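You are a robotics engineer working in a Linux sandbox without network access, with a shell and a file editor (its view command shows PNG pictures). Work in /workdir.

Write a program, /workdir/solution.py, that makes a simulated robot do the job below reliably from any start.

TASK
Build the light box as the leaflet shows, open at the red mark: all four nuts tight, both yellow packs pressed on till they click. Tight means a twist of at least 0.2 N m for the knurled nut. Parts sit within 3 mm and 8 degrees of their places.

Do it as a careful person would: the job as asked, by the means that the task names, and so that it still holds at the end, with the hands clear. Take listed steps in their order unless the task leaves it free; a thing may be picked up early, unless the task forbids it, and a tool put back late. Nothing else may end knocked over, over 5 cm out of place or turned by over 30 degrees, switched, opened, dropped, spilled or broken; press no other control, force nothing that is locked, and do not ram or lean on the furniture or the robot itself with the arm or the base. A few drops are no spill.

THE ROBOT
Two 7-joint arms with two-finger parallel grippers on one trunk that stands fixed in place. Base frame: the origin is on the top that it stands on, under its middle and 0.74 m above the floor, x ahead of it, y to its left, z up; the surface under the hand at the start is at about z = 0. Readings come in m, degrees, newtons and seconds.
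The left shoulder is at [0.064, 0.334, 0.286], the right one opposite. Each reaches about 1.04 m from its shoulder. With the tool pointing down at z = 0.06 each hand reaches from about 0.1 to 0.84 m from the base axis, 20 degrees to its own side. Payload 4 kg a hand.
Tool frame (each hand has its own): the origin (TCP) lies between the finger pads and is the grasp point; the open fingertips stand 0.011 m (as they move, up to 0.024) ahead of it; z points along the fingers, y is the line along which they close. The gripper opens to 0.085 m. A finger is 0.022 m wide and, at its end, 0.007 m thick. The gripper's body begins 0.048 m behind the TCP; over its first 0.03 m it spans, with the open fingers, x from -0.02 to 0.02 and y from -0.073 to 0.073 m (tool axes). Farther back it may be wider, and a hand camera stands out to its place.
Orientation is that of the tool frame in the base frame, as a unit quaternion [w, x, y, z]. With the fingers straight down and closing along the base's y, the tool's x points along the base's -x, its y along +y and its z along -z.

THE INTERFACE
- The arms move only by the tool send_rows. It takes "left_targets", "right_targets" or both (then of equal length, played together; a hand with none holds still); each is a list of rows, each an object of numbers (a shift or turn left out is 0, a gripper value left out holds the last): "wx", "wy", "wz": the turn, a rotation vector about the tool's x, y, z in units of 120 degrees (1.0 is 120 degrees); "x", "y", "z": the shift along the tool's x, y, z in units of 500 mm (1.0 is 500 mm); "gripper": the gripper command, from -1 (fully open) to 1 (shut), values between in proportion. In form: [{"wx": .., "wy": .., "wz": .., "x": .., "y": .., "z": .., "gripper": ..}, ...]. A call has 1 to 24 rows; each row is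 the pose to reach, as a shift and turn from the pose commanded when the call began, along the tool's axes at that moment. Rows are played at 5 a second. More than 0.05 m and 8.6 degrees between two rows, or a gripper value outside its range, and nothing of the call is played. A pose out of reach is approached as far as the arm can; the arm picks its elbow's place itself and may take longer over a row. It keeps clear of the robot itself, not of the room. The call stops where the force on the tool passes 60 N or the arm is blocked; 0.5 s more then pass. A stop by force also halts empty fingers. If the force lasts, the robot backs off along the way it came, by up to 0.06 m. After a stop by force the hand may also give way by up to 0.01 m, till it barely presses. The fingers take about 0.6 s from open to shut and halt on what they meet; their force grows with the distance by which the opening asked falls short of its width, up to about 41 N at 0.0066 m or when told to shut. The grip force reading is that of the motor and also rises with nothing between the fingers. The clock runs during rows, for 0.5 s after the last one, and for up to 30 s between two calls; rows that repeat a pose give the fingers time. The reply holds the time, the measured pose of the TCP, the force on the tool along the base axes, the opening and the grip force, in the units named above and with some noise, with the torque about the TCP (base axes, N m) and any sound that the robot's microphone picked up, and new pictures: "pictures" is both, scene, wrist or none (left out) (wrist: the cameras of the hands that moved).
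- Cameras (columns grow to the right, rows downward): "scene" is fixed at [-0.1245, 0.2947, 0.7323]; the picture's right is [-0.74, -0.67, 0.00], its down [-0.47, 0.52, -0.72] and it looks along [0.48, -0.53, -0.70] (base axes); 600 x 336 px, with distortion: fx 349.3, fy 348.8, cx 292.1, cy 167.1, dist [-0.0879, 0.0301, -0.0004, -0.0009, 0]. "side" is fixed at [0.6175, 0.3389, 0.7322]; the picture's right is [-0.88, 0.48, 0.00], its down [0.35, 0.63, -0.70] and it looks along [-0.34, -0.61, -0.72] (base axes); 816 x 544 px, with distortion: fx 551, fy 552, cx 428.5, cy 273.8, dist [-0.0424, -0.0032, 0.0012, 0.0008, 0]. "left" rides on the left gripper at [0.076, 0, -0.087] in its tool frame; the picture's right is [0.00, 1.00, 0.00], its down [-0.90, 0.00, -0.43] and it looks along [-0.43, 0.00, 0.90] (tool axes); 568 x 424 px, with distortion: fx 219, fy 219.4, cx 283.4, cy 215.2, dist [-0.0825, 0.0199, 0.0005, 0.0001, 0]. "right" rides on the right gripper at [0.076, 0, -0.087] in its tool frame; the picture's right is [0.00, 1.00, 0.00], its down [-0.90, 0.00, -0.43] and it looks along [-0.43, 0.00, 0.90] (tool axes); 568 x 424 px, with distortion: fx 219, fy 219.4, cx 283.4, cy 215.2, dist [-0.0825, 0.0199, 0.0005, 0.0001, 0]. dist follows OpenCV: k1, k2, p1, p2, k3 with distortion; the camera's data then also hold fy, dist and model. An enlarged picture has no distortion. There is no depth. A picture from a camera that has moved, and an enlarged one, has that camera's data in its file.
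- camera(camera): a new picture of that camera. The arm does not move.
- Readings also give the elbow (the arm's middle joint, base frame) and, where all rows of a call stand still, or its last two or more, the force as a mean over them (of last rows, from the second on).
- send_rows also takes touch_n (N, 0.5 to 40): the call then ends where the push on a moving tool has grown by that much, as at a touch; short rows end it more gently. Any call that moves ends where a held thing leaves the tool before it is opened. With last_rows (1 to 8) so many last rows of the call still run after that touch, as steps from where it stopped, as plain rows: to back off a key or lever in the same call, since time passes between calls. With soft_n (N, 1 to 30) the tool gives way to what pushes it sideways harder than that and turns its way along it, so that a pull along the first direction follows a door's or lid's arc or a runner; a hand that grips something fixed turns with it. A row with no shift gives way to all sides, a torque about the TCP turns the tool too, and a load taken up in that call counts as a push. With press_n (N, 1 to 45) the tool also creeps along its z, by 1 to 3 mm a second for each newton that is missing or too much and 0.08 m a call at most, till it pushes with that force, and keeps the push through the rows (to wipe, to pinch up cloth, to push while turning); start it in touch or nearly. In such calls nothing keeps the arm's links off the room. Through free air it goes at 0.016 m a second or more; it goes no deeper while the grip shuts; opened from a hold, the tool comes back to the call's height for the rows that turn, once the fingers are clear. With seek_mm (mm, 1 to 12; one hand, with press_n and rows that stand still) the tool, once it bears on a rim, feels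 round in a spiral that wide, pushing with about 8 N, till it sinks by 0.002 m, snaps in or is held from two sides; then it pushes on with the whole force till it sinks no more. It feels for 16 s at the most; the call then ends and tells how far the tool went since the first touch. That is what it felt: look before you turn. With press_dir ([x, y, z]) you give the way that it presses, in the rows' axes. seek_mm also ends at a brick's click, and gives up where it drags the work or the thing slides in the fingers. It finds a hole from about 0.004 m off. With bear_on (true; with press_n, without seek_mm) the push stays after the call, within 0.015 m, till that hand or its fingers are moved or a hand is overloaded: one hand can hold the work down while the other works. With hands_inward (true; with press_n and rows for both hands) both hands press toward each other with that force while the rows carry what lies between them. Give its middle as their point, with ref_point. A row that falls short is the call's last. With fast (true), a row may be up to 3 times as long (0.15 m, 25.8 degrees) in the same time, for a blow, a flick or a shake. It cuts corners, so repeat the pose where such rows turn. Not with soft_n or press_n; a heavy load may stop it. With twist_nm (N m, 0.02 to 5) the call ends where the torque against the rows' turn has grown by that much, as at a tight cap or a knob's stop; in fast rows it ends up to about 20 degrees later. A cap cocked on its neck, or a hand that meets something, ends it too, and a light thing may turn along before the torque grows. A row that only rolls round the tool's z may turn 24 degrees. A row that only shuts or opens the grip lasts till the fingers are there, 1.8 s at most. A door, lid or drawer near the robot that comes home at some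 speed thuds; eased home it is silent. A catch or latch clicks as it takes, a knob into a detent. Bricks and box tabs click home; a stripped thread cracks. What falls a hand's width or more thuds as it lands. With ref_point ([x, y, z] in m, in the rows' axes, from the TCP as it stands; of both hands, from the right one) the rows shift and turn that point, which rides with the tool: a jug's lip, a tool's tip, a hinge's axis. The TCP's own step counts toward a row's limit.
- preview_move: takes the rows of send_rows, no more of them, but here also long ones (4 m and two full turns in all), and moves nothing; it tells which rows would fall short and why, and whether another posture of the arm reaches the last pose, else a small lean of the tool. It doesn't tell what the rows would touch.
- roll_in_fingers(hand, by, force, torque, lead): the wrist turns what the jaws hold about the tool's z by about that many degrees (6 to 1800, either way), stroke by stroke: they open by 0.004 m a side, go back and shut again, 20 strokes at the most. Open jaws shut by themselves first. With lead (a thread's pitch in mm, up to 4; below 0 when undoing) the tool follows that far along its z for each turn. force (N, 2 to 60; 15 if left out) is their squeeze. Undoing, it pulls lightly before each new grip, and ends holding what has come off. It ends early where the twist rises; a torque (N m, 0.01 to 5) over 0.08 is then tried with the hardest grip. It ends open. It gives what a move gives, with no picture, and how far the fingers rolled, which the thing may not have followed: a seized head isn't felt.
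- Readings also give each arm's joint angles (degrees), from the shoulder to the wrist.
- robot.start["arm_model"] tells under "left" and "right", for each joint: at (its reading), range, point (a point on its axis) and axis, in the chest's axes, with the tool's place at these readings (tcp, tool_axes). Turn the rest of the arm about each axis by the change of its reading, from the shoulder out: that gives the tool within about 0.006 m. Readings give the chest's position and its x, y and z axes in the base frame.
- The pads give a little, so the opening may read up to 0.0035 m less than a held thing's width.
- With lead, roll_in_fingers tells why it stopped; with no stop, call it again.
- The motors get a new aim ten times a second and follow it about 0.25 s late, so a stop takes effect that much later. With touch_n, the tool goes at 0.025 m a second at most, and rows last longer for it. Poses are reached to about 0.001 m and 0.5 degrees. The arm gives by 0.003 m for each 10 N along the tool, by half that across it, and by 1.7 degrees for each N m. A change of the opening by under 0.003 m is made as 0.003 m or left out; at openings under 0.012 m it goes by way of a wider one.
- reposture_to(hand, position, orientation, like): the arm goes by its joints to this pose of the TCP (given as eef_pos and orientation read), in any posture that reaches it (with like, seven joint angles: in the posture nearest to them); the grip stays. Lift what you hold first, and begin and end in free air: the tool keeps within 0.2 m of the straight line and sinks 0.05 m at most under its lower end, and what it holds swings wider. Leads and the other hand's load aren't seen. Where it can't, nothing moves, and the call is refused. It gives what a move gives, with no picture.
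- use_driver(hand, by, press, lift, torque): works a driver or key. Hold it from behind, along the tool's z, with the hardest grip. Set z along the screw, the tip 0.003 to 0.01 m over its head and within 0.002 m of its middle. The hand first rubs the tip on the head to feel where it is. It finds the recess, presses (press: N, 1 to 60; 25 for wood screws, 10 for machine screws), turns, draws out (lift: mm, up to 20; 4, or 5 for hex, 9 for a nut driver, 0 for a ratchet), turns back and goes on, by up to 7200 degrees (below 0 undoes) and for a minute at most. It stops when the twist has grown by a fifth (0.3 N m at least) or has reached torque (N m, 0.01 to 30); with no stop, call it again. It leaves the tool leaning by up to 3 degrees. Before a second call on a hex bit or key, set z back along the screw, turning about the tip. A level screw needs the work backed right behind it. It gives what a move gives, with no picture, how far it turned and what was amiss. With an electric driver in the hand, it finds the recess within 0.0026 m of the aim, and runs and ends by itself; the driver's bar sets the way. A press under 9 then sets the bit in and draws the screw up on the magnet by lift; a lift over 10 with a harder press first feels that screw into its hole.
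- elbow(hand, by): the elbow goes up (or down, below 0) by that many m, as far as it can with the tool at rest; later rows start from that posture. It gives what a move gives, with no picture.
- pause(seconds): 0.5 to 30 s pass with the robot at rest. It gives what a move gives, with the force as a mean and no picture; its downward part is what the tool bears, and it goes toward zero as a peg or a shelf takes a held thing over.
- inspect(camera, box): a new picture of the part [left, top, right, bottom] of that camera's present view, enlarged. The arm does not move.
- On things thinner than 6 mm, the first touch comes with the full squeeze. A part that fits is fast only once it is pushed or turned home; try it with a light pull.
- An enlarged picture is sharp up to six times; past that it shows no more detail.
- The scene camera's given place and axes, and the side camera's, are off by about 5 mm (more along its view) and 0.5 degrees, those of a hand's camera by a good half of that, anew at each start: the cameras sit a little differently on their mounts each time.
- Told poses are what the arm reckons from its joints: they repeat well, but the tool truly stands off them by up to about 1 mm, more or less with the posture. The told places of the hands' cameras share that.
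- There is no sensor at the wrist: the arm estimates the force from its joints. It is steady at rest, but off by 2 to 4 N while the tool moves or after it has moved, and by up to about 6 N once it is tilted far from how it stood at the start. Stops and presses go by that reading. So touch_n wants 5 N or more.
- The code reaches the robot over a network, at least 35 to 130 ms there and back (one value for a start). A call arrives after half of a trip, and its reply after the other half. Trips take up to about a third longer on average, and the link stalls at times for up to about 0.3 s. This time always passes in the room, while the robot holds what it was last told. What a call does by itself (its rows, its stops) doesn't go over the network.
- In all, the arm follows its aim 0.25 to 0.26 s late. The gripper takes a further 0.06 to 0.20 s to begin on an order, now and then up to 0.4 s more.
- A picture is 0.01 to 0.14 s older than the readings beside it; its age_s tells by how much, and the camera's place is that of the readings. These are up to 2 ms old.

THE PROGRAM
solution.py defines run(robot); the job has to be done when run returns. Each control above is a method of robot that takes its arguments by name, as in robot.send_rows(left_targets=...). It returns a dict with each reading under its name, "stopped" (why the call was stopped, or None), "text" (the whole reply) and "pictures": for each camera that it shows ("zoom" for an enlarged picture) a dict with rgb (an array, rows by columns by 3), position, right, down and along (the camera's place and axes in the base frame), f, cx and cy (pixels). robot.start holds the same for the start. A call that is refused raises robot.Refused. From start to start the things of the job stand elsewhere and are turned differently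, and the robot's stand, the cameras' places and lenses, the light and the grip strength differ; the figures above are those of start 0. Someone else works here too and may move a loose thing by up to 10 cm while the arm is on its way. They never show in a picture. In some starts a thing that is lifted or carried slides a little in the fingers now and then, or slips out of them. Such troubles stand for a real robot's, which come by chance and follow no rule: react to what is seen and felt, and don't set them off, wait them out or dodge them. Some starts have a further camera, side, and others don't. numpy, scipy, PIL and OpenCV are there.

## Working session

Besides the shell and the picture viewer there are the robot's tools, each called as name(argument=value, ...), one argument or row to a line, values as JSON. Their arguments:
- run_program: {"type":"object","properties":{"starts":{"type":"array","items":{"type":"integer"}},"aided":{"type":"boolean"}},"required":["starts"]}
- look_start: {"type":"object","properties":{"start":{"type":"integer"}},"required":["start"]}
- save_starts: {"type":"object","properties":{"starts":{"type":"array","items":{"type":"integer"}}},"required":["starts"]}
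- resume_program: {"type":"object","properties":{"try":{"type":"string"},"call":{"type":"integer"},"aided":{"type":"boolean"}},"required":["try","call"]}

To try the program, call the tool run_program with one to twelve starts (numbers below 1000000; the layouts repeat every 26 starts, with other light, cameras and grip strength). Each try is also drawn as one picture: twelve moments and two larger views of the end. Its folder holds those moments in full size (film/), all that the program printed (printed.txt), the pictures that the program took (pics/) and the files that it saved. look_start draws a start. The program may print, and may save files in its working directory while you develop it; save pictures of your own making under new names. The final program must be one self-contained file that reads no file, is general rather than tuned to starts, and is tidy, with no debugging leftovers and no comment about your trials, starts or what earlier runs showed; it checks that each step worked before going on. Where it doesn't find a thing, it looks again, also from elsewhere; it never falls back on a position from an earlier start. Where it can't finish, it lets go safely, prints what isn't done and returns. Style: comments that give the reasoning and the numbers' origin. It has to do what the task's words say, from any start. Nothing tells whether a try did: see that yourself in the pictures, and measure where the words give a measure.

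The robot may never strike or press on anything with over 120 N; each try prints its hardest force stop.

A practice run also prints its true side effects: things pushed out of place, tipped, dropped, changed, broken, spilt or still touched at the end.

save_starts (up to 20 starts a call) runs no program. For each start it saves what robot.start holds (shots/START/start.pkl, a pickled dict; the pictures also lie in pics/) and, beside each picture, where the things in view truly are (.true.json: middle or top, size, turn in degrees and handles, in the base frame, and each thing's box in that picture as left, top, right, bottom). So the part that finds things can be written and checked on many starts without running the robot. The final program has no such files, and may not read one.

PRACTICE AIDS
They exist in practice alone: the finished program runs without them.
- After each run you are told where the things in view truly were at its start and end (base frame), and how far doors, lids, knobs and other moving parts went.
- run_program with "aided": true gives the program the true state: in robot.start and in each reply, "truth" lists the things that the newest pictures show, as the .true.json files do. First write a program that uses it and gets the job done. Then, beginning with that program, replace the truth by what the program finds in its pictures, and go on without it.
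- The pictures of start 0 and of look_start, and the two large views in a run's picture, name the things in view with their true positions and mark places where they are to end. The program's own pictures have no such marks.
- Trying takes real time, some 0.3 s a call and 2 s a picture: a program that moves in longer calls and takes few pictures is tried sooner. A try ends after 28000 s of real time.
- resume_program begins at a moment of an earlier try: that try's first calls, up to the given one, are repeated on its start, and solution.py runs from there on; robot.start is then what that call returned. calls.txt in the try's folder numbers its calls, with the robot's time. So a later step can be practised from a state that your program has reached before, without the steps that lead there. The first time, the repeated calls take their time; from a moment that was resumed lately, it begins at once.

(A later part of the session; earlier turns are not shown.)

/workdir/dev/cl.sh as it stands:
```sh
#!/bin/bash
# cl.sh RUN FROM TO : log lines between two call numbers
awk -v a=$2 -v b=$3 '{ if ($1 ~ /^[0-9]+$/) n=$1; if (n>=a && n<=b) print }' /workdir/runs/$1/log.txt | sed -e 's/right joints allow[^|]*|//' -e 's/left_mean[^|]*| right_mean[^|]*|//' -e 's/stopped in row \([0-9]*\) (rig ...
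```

View /workdir/view/s1.png

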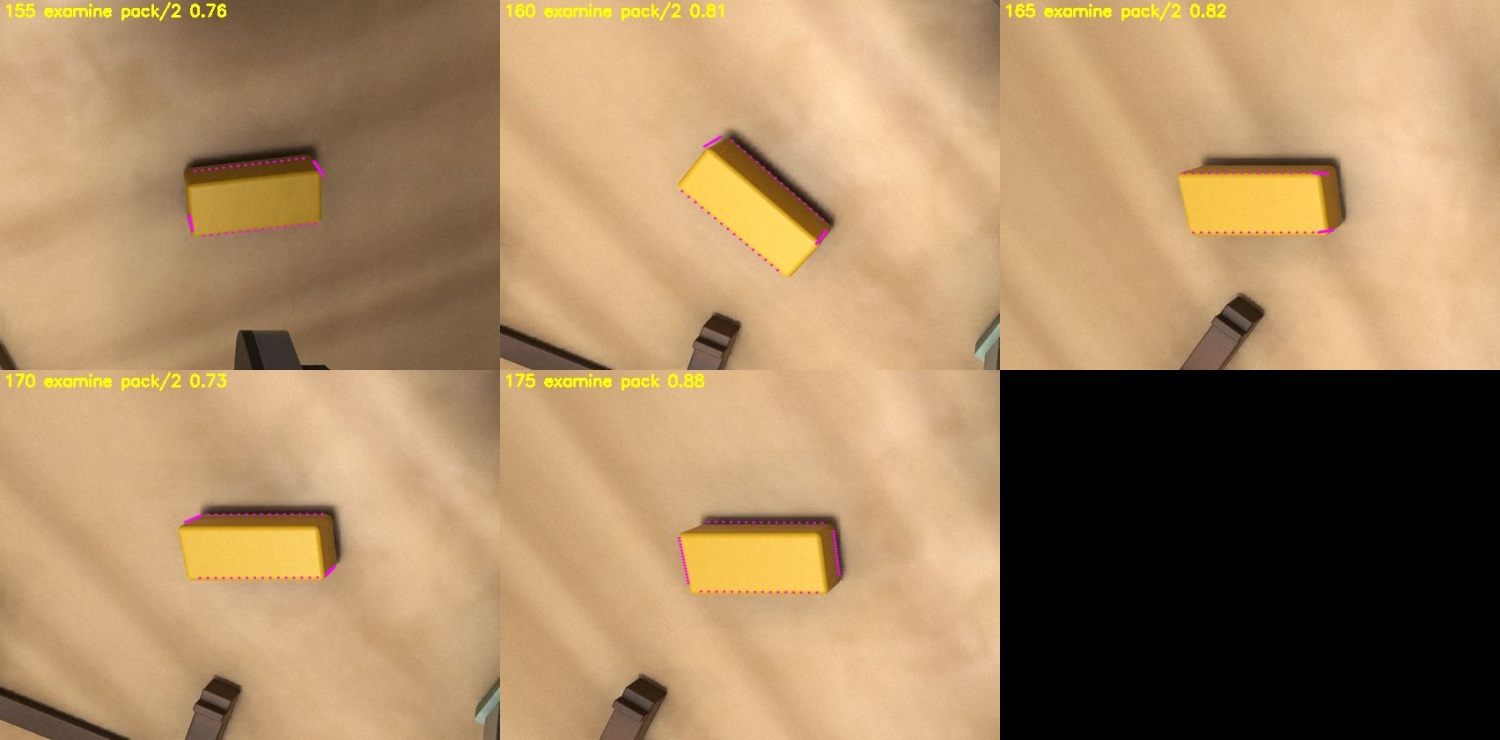

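```bash
cd /workdir && dev/cl.sh 034_start23 768 784 150 | grep -v PLAN| cut -c1-140; echo; dev/cl.sh 034_start21 795 828 150 | grep -v PLAN | cut -c1-150; grep -v "^   odd" runs/034_start21/ev.txt | tail -14 | cut -c1-80
```

```text
768 send 1  t 2388.7 p 472.3 -10.6 172.7 F [-6.4, -5.5, 21.3] w 49.9 49.9  heard: snap
769 send 1  t 2389.5 p 472.4 -10.6 172.7 F [-3.1, -2.1, 10.2] w 49.9 49.3  
770 send 1 grip -0.46 t 2390.9 p 472.4 -10.7 172.6 F [0.1, 0.5, -0.3] w 62.9 0.1  
771 send 4  t 2392.4 p 472.1 -9.6 197.1 F [1.0, 1.6, -1.6] w 62.9 0.0  
772 send 2  t 2393.4 p 471.8 -10.5 221.8 F [1.3, -0.1, -2.1] w 62.9 0.0  
  FIT 169 spot pic 773 q 0.97 n 64 (0.3 0.7 0.9 0.0 0.0 -0.2)
SPOT build pack [0.97 0.33] TRUE-EST (1.5 -0.4 -14.0) tilt 0
CHECKPOINT 773 STEP 17 pack
TAKE pack [140.7 -394.6 -0.7 70.9°] lean 42 at (10.7 0.0 31.2) turn 0 -30
774 send 1 grip -0.45 t 2394.9 p 471.8 -10.4 221.4 F [1.3, 0.0, -2.0] w 62.9 0.1  
775 repo 0  t 2399.9 p 148.0 -386.1 219.8 F [1.6, 1.0, -0.4] w 62.9 0.0  
  FIT 170 measure pic 776 q 0.97 n 64 (-1.9 -1.0 -0.0 0.0 -0.0 0.0)
777 send 1  t 2400.9 p 148.6 -388.4 220.1 F [1.0, -0.2, 0.7] w 62.9 0.0  
778 send 8 touch_n=12 t 2403.2 p 148.3 -388.5 177.7 F [-0.6, 1.9, 0.7] w 62.9 0.1  right hand out of reach, approached as far as the arm can
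  FIT 171 measure pic 779 q 0.97 n 64 (-0.2 -0.1 0.0 -0.0 -0.0 0.6)
780 send 3 touch_n=8 t 2404.2 p 148.5 -388.6 176.7 F [-0.2, 1.1, 0.4] w 62.9 0.0  right hand out of reach, approached as far as the arm can:
781 send 5 touch_n=8 t 2405.0 p 148.5 -388.6 176.8 F [-0.3, 0.9, 0.5] w 62.9 0.0  right hand out of reach, approached as far as the arm can:
782 send 1 grip 1.00 t 2406.2 p 148.5 -388.6 176.7 F [-0.1, 1.0, 0.4] w 0.0 40.3  
783 send 1 grip -0.45 t 2407.6 p 148.5 -388.6 176.6 F [-0.2, 1.0, 0.5] w 61.9 0.0  
PRINT pack: the jaws didn't close on the pack
784 repo 0  t 2408.5 p 148.5 -388.6 176.6 F [-0.1, 1.0, 0.4] w 61.9 0.0  

795 send 1  t 2415.5 p 350.4 -343.0 221.0 F [0.3, -2.1, 1.6] w 33.6 0.0  
796 send 8 touch_n=12 t 2421.9 p 350.4 -343.2 75.9 F [1.2, -1.1, 1.6] w 33.6 0.0  
  FIT 178 measure pic 797 q 0.94 n 64 (-0.4 0.4 0.0 0.0 0.0 0.3)
798 send 3 touch_n=8 t 2423.5 p 350.4 -342.4 51.0 F [1.0, -1.0, 4.2] w 33.6 0.1  
799 send 5 touch_n=8 t 2425.1 p 350.6 -342.5 32.2 F [0.6, -2.1, 2.7] w 33.6 0.2  
800 send 1 grip 1.00 t 2426.2 p 350.6 -342.5 32.3 F [0.5, -1.8, 3.1] w 22.1 36.8  
801 send 4  t 2427.6 p 350.5 -342.3 62.5 F [1.7, -1.3, 0.6] w 22.1 37.1  
802 send 12  t 2430.6 p 350.1 -342.5 227.6 F [1.9, -1.4, -0.6] w 22.1 36.7  
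803 repo 0  t 2435.9 p 369.0 -207.3 226.7 F [-1.6, -2.4, 3.1] w 22.1 37.1  
  FIT 179 gauge pic 804 q 0.59 n 54 (-0.8 0.4 -0.0 0.0 0.0 0.0)
  FIT 180 gauge pic 804 q 0.86 n 64 (-4.2 0.2 3.6 -0.0 4.6 0.0)
  GAUGE (-3.3 0.1 -1.3 -0.0 3.7 -0.1)
  FIT 181 sight pic 805 q 0.82 n 319 (1.1 0.5 0.0 0.0 0.0 -0.1)
  FIT 182 sight pic 806 q 0.80 n 114 (-0.1 0.5 0.0 0.0 0.0 -0.2)
807 send 2  t 2437.4 p 368.1 -181.9 227.2 F [-1.8, -3.4, 0.2] w 22.1 37.0  
808 send 2 touch_n=12 t 2439.0 p 367.7 -182.2 201.5 F [-1.2, -0.6, 3.4] w 22.1 36.8  
809 send 3 touch_n=8 t 2440.2 p 367.5 -182.3 185.7 F [-1.8, -0.9, 3.3] w 22.1 37.1  
810 send 10 touch_n=5 t 2443.1 p 367.7 -182.3 178.8 F [-1.3, -1.4, 4.1] w 22.1 36.7 TOUCH 10 
LOWER pack True (-0.1 -0.1 0.8)
811 send 1  t 2443.8 p 367.8 -182.4 178.8 F [-1.9, -2.0, 8.4] w 22.1 36.6  
812 send 1  t 2444.6 p 367.8 -182.4 178.8 F [-2.8, -2.7, 13.3] w 22.1 36.7  
813 send 1  t 2445.3 p 367.9 -182.4 178.7 F [-3.4, -3.5, 18.0] w 22.1 36.3  
814 send 1  t 2446.1 p 367.9 -182.4 178.7 F [-4.3, -4.4, 22.8] w 22.1 36.6  
815 send 1  t 2446.8 p 367.9 -182.4 178.7 F [-4.6, -4.6, 25.1] w 22.1 37.0  
816 send 1  t 2447.6 p 367.9 -182.6 178.2 F [-5.8, -6.0, 28.6] w 22.1 37.4  
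817 send 1  t 2448.4 p 368.0 -182.6 178.0 F [-6.7, -5.8, 34.8] w 22.1 36.8  
818 send 1  t 2449.1 p 368.0 -182.5 177.9 F [-7.6, -6.3, 38.4] w 22.1 37.1  
819 send 1  t 2449.9 p 368.0 -182.5 177.9 F [-8.8, -6.7, 43.6] w 22.1 36.5  
820 send 1  t 2450.7 p 368.0 -182.4 177.9 F [-9.2, -6.8, 46.1] w 22.1 36.4  
821 send 1  t 2451.4 p 368.1 -182.3 177.9 F [-2.5, -4.2, 15.6] w 22.1 36.7  
822 send 14 touch_n=6 t 2454.8 p 368.0 -181.7 186.9 F [-1.7, 0.1, -0.9] w 22.1 36.7  
PRINT pack: the pack didn't click
823 send 3  t 2455.9 p 368.0 -182.5 229.8 F [-0.2, -0.4, 0.3] w 22.1 36.8  
824 repo 0  t 2461.3 p 351.0 -343.0 230.5 F [0.2, -0.4, 0.1] w 22.1 37.1  
825 send 9 touch_n=12 t 2463.5 p 350.4 -342.3 187.6 F [0.8, -1.0, 2.5] w 0.0 29.7 stopped in row 3 (right hand): the held thing left the tool; the com
826 send 1 grip 0.25 t 2464.6 p 350.7 -342.5 187.7 F [0.5, -1.0, 2.9] w 31.9 0.1  
PRINT pack: the part slipped out of the jaws
827 repo 0  t 2465.6 p 350.7 -342.5 187.7 F [0.3, -1.0, 2.9] w 31.9 0.1  
828 send 3  t 2466.8 p 349.8 -342.0 221.3 F [0.7, -1.5, -0.1] w 31.9 0.0  
   exam 135 nut q 0.81 (284.1 -363.7 7.9) tilt 1 TRUE-EST (-0.1 0.7 0.1) tilt 0
664 nut: INJECTED rise (225.1 -393.4 132.9)
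   exam 149 nut q 0.70 (184.1 -547.8 9.7) tilt 1 TRUE-EST (-0.1 -0.2 -1.7) tilt 
822 pack: the pack didn't click
826 pack: the part slipped out of the jaws
   exam 183 pack/2 q 0.83 (310.9 -346.2 12.3) tilt 8 
   exam 188 pack/2 q 0.80 (420.8 -484.2 9.1) tilt 0 
   exam 193 pack q 0.90 (161.4 38.4 9.9) tilt 2 
925 pack: the pack didn't click
977 pack: the pack didn't click
1028 pack: the pack didn't click
1080 pack: the pack didn't click
1132 pack: the pack didn't click
1184 pack: the pack didn't click
```

```bash
cd /workdir && ls && wc -l src/* dev/*.py | tail -60 && cat build.sh
```

```text
__pycache__
build.sh
dev
fits
pics
resume.sh
runs
shots
solution.py
src
start0
view
    91 src/10_base.py
    83 src/20_shapes.py
   193 src/25_parts.py
   182 src/30_vision.py
   130 src/40_arm.py
   201 src/50_scene.py
   163 src/60_plan.py
   299 src/70_job.py
   308 src/80_build.py
    21 dev/ck.py
    37 dev/colstat.py
     4 dev/ed.py
     4 dev/fits.py
    27 dev/h1.py
    30 dev/inj.py
    13 dev/layouts.py
    70 dev/lib0.py
   133 dev/log.py
     2 dev/neg.py
    14 dev/sheet.py
    15 dev/steps.py
    13 dev/sv.py
    26 dev/t_cal.py
    27 dev/t_cover.py
    10 dev/t_det.py
    29 dev/t_dims.py
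    55 dev/t_dims2.py
    18 dev/t_exam.py
    31 dev/t_h1.py
    13 dev/t_hunt.py
     7 dev/t_lean.py
    20 dev/t_plan.py
    10 dev/t_reach.py
    29 dev/t_tip.py
    16 dev/t_tip2.py
    18 dev/t_why.py
    17 dev/topdown.py
    56 dev/util.py
    31 dev/x1.py
    14 dev/x10.py
     6 dev/x11.py
     7 dev/x12.py
    15 dev/x13.py
    23 dev/x14.py
    32 dev/x15.py
     2 dev/x16.py
    23 dev/x17.py
    31 dev/x2.py
    70 dev/x3.py
    20 dev/x4.py
    20 dev/x5.py
    17 dev/x6.py
    28 dev/x7.py
    16 dev/x8.py
    17 dev/x9.py
  2787 total
#!/bin/bash
# build.sh [dev files...] : src/*.py + the given files -> solution.py
cat /workdir/src/*.py "$@" > /workdir/solution.py && python -m py_compile /workdir/solution.py
```

```bash
cd /workdir && cat src/10_base.py src/20_shapes.py src/25_parts.py
```

```text
from contextlib import suppress
from copy import copy
from itertools import islice

import cv2
import numpy as np
from scipy import fft
from scipy.ndimage import distance_transform_edt
from scipy.optimize import least_squares
from scipy.spatial.transform import Rotation

MM = 0.001
UP = np.array([0.0, 0.0, 1.0])


class Trouble(Exception):
    """A step went wrong in a way that its caller may try again."""


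# ---------------------------------------------------------------- geometry

def frame(p=(0, 0, 0), R=None):
    T = np.eye(4)
    T[:3, 3] = p
    if R is not None:
        T[:3, :3] = R
    return T


def rot(axis, degrees):
    return frame(R=Rotation.from_euler(axis, degrees, degrees=True).as_matrix())


def flat(x, y, z, yaw):
    return frame((x, y, z)) @ rot("z", yaw)


def shifted(T, d):
    return frame(d) @ T


def inv(T):
    return frame(-T[:3, :3].T @ T[:3, 3], T[:3, :3].T)


def apply(T, P):
    return np.asarray(P, float) @ T[:3, :3].T + T[:3, 3]


def twist(v):
    """Six numbers (shift in m, rotation vector in rad) as a frame."""
    return frame(v[:3], Rotation.from_rotvec(v[3:]).as_matrix())


def untwist(T):
    return np.r_[T[:3, 3], Rotation.from_matrix(T[:3, :3]).as_rotvec()]


def yaw_of(T):
    return np.degrees(np.arctan2(T[1, 0], T[0, 0]))


def upright(T):
    return flat(*T[:3, 3], yaw_of(T))


def wrap(angle, period=360.0):
    return (angle + period / 2) % period - period / 2


def apart(A, B):
    return np.linalg.norm(A[:2, 3] - B[:2, 3])


def unit(v):
    return v / np.maximum(np.linalg.norm(v, axis=-1, keepdims=True), 1e-12)


def hand_pose(p, yaw, lean=0.0):
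    """Fingers down, the hand camera on the side that yaw points to; lean tips
    the wrist toward the camera's side, about the line along which the jaws close."""
    return flat(*p, yaw) @ rot("y", lean) @ rot("x", 180)


def above(hand, height):
    """The hand drawn back upward in the plane of its pads, as it has to for a part that leans sideways."""
    return shifted(hand, unit(UP - hand[:3, 1] * hand[2, 1]) * height)


def lean_of(T):
    return np.degrees(np.arctan2(-T[2, 0], -T[2, 2]))


# ---------------------------------------------------------------- shapes

def rectangle(lx, ly, x=0.0, y=0.0):
    return np.array([(-1, -1), (1, -1), (1, 1), (-1, 1)]) * [lx / 2, ly / 2] + [x, y]


def circle(diameter, x=0.0, y=0.0, n=24):
    a = np.arange(n) * 2 * np.pi / n
    return np.c_[np.cos(a), np.sin(a)] * diameter / 2 + [x, y]


class Solid:
    """An upright convex prism; it hides what is behind it and must not be run into."""

    def __init__(self, outline, z0, z1):
        side = np.roll(outline, -1, 0) - outline
        out = unit(np.c_[side[:, 1], -side[:, 0], np.zeros(len(side))])
        self.normals = np.vstack([out, UP, -UP])
        self.offsets = np.r_[(out[:, :2] * outline).sum(1), z1, -z0]
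        self.corners = np.array([(x, y, z) for x, y in outline for z in (z0, z1)])

    def moved(self, T):
        new = copy(self)
        new.normals, new.corners = self.normals @ T[:3, :3].T, apply(T, self.corners)
        new.offsets = self.offsets + new.normals @ T[:3, 3]
        return new

    def distance(self, P):
        return (P @ self.normals.T - self.offsets).max(-1)

    def hides(self, eye, P, grow):
        start = self.normals @ eye - self.offsets - grow
        rate = (P - eye) @ self.normals.T
        t = -start / np.where(np.abs(rate) < 1e-9, 1e-9, rate)
        enter = np.where(rate < 0, t, -np.inf).max(1)
        leave = np.where(rate >= 0, t, np.inf).min(1)
        return (enter < leave) & (enter < 1) & (leave > 0)


class Shape:
    """A part as solids and as points along its edges, each with the edge's
    direction and the normals of the two faces that meet there.  The origin is
    the middle of the underside, x runs along the length."""

    def __init__(self, solids=()):
        self.solids = list(solids)
        self.points = np.zeros((0, 4, 3))

    def moved(self, T):
        new = Shape(solid.moved(T) for solid in self.solids)
        new.points = self.points @ T[:3, :3].T
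        new.points[:, 0] += T[:3, 3]
        return new

    def edge(self, a, b, face1, face2, step):
        a, b = np.array(a, float), np.array(b, float)
        n = max(1, round(np.linalg.norm(b - a) / step))
        new = [(a + (b - a) * (i + 0.5) / n, unit(b - a), face1, face2) for i in range(n)]
        self.points = np.concatenate([self.points, np.array(new, float)])
        return self

    def rim(self, outline, z, step, up=1, out=1):
        """The edge round a top (up=1) or bottom face; out=-1 for a hole, 0 for a print."""
        for a, b in zip(outline, np.roll(outline, -1, 0)):
            side = unit(np.array([b[1] - a[1], a[0] - b[0], 0])) * out if out else UP
            self.edge([*a, z], [*b, z], UP * up, side, step)
        return self

    def solid(self, outline, z0, z1):
        self.solids.append(Solid(outline, z0, z1))
        return self

    def sides(self, outline, z0, z1, step):
        faces = Solid(outline, z0, z1).normals[:-2]
        for i, corner in enumerate(outline):
            self.edge([*corner, z0], [*corner, z1], faces[i], faces[i - 1], step)
        return self

    def block(self, outline, z0, z1, step):
        self.solid(outline, z0, z1).rim(outline, z1, step).rim(outline, z0, step, up=-1)
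        return self.sides(outline, z0, z1, step)


# Sizes were measured in enlarged pictures, heights also by touch.  Edges are a little
# rounded, so that a block's outline looks half a millimetre smaller than the block.
ROUNDED = 0.5 * MM
PLATE, RECESS_FLOOR, ROD_TOP = 14 * MM, 8 * MM, 156 * MM
POST_TOP, RAIL_TOP, BAR_TOP = 124 * MM, 132 * MM, 144 * MM
RODS = rectangle(180 * MM, 130 * MM)


def box_shape(length, width, height, step):
    return Shape().block(rectangle(length - ROUNDED, width - ROUNDED), 0, height, step)


def round_shape(diameter, z0, z1, chamfer=0.0):
    side, low, high = circle(diameter, n=48), z0 + chamfer, z1 - chamfer
    shape = Shape().solid(side, z0, high).sides(side, low, high, 2 * MM)
    return shape.rim(circle(diameter - 2 * chamfer, n=48), z1, 5 * MM).rim(side, low, 5 * MM, up=-1)


def pack_shape(length=50 * MM, width=22 * MM, height=20 * MM, r=2.5 * MM):
    """The pack's edges are so round that only its silhouette is sharp."""
    shape = Shape().solid(rectangle(length - r, width - r), r / 2, height - r / 2)
    inner = rectangle(length - 2 * r, width - 2 * r)
    for a, b in zip(inner, np.roll(inner, -1, 0)):
        side = unit(np.array([b[1] - a[1], a[0] - b[0], 0]))
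        for z, up in ((height - r, UP), (r, -UP)):
            faces = [side * np.cos(t) + up * np.sin(t) for t in np.linspace(0, np.pi / 2, 7)]
            for f, g in zip(faces, faces[1:]):
                out = unit(f + g) * r
                shape.edge(np.r_[a, z] + out, np.r_[b, z] + out, f, g, np.linalg.norm(b - a) / 16)
    return shape


def plate_shape():
    shape = box_shape(0.21, 0.16, PLATE, 6 * MM)
    for x, y in RODS:
        shape.solid(rectangle(8 * MM, 8 * MM, x, y), 0, ROD_TOP)
    return shape


def rods_shape(places):
    """The rods' threaded ends: 6 mm thick, chamfered to 4 mm."""
    shape = Shape()
    for x, y in places:
        thread = circle(6 * MM, x, y)
        shape.solid(thread, 0, ROD_TOP - 1.5 * MM).sides(thread, POST_TOP, ROD_TOP - 1.5 * MM, MM)
        shape.rim(circle(4 * MM, x, y), ROD_TOP, MM)
    return shape


def post_shape():
    half, groove, core, height = 12 * MM, 2.25 * MM, 7.6 * MM, 110 * MM
    side = np.array([(-half, -half), (-groove, -half), (-groove, -core), (groove, -core), (groove, -half)])
    section = np.vstack([side @ rot("z", -a)[:2, :2] for a in (0, 90, 180, 270)])
    shape = Shape().solid(rectangle(2 * half, 2 * half), 0, height)
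    shape.rim(section, height, 1.5 * MM).rim(rectangle(8.7 * MM, 8.7 * MM), height, 1.5 * MM, out=-1)
    shape.rim(section, 0, 1.5 * MM, up=-1)
    faces = shape.solids[0].normals[:4]
    for i in range(4):
        for k, other in ((0, faces[i - 1]), (1, faces[i]), (4, faces[i])):
            shape.edge([*section[5 * i + k], 0], [*section[5 * i + k], height], faces[i], other, 6 * MM)
    return shape


def panel_shape(length, height=108 * MM):
    """Seen edge on, a panel shows its length only by its short edges, so these get more points."""
    shape = box_shape(length, 3.3 * MM, height, 3 * MM)
    for x in (-1, 1):
        for z, up in ((0, -UP), (height, UP)):
            end = x * (length - ROUNDED) / 2
            shape.edge([end, -MM, z], [end, MM, z], up, [x, 0, 0], 0.25 * MM)
    return shape


def strip_shape(length, height):
    shape = box_shape(length, 24 * MM, height, 3 * MM)
    for x in (-1, 1):
        shape.rim(circle(8 * MM, x * (length / 2 - 12 * MM), n=16), height, MM, out=-1)
    return shape


def bar_shape():
    shape = strip_shape(204 * MM, 12 * MM)
    for x in (-1, 1):
        shape.rim(rectangle(8 * MM, 8 * MM, x * 12 * MM), 12 * MM, MM, out=0)
    return shape


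def nut_shape():
    """The knurled ring with the hole through it and the hub below it."""
    hole, hub = circle(8 * MM, n=16), circle(16 * MM, n=48)
    shape = round_shape(26 * MM, 4 * MM, 16 * MM).rim(hole, 16 * MM, MM, out=-1)
    return shape.solid(hub, 0, 4 * MM).rim(hub, 0, MM, up=-1).rim(hole, 0, MM, up=-1, out=-1)


# Colours as mean and spread of log red/green, log green/blue and log green, each less that of
# the wooden table, which takes out the camera's cast and gain.  Measured over many pictures.
COLOURS = {"wood": ((0.02, 0.03, -0.15), (0.06, 0.06, 0.6)),
           "mark": ((0.64, -0.22, -0.55), (0.25, 0.12, 0.5)),
           "base": ((-0.29, -0.19, 0.2), (0.05, 0.05, 0.5)),
           "puck": ((-0.11, -0.15, 0.05), (0.04, 0.05, 0.45)),
           "post": ((-0.16, -0.29, -0.1), (0.06, 0.06, 0.6)),
           "backdrop": ((-0.33, -0.46, -0.85), (0.08, 0.08, 0.5)),
           "diffuser": ((-0.15, -0.27, -0.25), (0.07, 0.1, 0.6)),
           "rail": ((0.55, 0.15, -0.45), (0.18, 0.25, 0.6)),
           "light bar": ((-0.16, -0.29, -0.85), (0.06, 0.07, 0.5)),
           "nut": ((0.02, 0.46, -0.15), (0.14, 0.19, 0.7)),
           "pack": ((0.05, 0.95, -0.2), (0.15, 0.35, 0.7))}


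class Kind:
    """A kind of part in one stance.  It looks the same after a turn by symmetry (a fine step stands for
    round) and is laid out at the heights in feet: on its holder or on the table.  The jaws open by spare
    a side and take it bite below its top, at one of the grips (offset toward the camera, turn)."""

    def __init__(self, name, shape, size, symmetry, feet=(0,), bite=0, spare=0, grips=((0, 0),)):
        self.name, self.colour, self.shape, self.symmetry, self.grips = name, name, shape, symmetry, grips
        self.length, self.width, self.height = self.size = np.array(size) * MM
        self.feet, self.bite, self.spare = np.array(feet) * MM, bite * MM, spare * MM
        self.round = symmetry < 90
        self.outline = circle(self.width) if self.round else rectangle(self.length, self.width)
        self.body = Solid(self.outline, 0, self.height)
        self.corners = Solid(rectangle(self.length, self.width), 0, self.height).corners
        # Points just inside the part: from any side they show its colour.
        self.skin = np.c_[np.vstack([self.outline * 0.6, self.outline * 0.4]),
                          [self.height - min(self.height / 8, 0.012)] * 2 * len(self.outline)]
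        self.stances, self.before, self.tip, self.axis = [self], self, frame(), UP * self.round

    def tipped(self, turn, back, symmetry=180, colour=None):
        """Adds the stance in which the part has fallen over from this one, toward x (turn 0) or y (turn 90).
        tip turns it back by so many degrees, from where it topples onto its broad side by itself."""
        def fall(angle):
            return rot("z", turn) @ rot("y", angle) @ rot("z", -turn)

        size = np.abs(fall(90)[:3, :3] @ self.size) / MM
        T = frame(UP * size[2] * MM / 2) @ fall(90) @ frame(-UP * self.height / 2)
        # At 45 degrees the fingers' corners reach 13.5 mm from the grip, and must clear the table both times.
        # A finger that ends up under a toppling part needs 9.5 mm of it to stick out.
        offset = max(16 - self.height / MM / 2, self.height / MM / 2 - 30) * (back == 90)
        bite = min(size[2] - (2.5 if back == 90 else 9.5), size[2] / 2 + 11, 40)
        grips = [(offset, turn), (-offset, turn + 180), (0, turn + 90), (0, turn + 270)]
        if size[0] > 100 and size[1] < 30:
            grips += [(x * size[0], t) for x in ((0, 0.4, -0.4) if offset else (0.25, -0.25)) for t in (0, 180)]
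        kind = Kind(self.name, self.shape.moved(T), size, symmetry, (0,), bite, 4, grips)
        edge = frame(self.size * [1, 1, 0] / 2)
        kind.stances, kind.before, kind.tip = self.stances, self, edge @ fall(90 - back) @ inv(edge) @ inv(T)
        kind.axis, kind.colour = apply(fall(90), self.axis), colour or self.name
        self.stances.append(kind)
        return kind


BASE = Kind("base", plate_shape(), (210, 160, 14), 180)
PUCK = Kind("puck", round_shape(0.05, 0, 0.024, MM), (50, 50, 24), 15, bite=15, spare=7)
POST = Kind("post", post_shape(), (24, 24, 110), 90, (10, 0), bite=32, spare=7)
BACKDROP = Kind("backdrop", panel_shape(0.164), (164, 3, 108), 180, (5,), bite=40, spare=10,
                grips=[(offset, 0) for offset in (20, 0, 40, -20)])
DIFFUSER = Kind("diffuser", panel_shape(0.114), (114, 3, 108), 180, (5,), bite=40, spare=10,
                grips=[(offset, 0) for offset in (0, 15, -15)])
RAIL = Kind("rail", strip_shape(0.154, 0.008), (154, 24, 8), 180, (12, 0), bite=7.5, spare=5)
BAR = Kind("light bar", bar_shape(), (204, 24, 12), 180, (12, 0), bite=10, spare=5,
           grips=[(offset, 0) for offset in (0, -20, 20, -42, 42)])
NUT = Kind("nut", nut_shape(), (26, 26, 16), 15, bite=13, spare=6)
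PACK = Kind("pack", pack_shape(), (50, 22, 20), 180, bite=14, spare=6, grips=[(0, 0), (0, 90)])
PANELS = BACKDROP, DIFFUSER
# How the parts lie after a fall.  Only the nut and the bar, with its cream strip, show which way up they are.
PUCK.tipped(0, 45)
POST.tipped(0, 90)
BACKDROP.tipped(90, 90)
DIFFUSER.tipped(90, 90)
RAIL.tipped(90, 45)
BAR.tipped(90, 45, 360)
BAR.tipped(0, 90, 360).tipped(0, 90, colour="puck")
NUT.tipped(0, 56, 360).tipped(0, 90, 15)
PACK.tipped(0, 45)
PACK.tipped(90, 60)
RECESS = Shape().rim(circle(51.5 * MM, n=48), PLATE, 5 * MM, out=-1)
SLOT = Shape().solid(rectangle(0.18, 0.04), -0.005, 0.022)


class Thing:
    def __init__(self, kind, pose, quality=1.0):
        self.kind, self.pose, self.quality = kind, pose, quality

    @property
    def middle(self):
        return apply(self.pose, UP * self.kind.height / 2)

    @property
    def gripped(self):
        """Its pose in the jaws, which stand a panel that leans in its slot upright over its foot."""
        roll = np.degrees(np.arcsin(self.pose[2, 1]))
        return self.pose @ rot("x", -roll if self.kind in PANELS and abs(roll) < 4 else 0)
```

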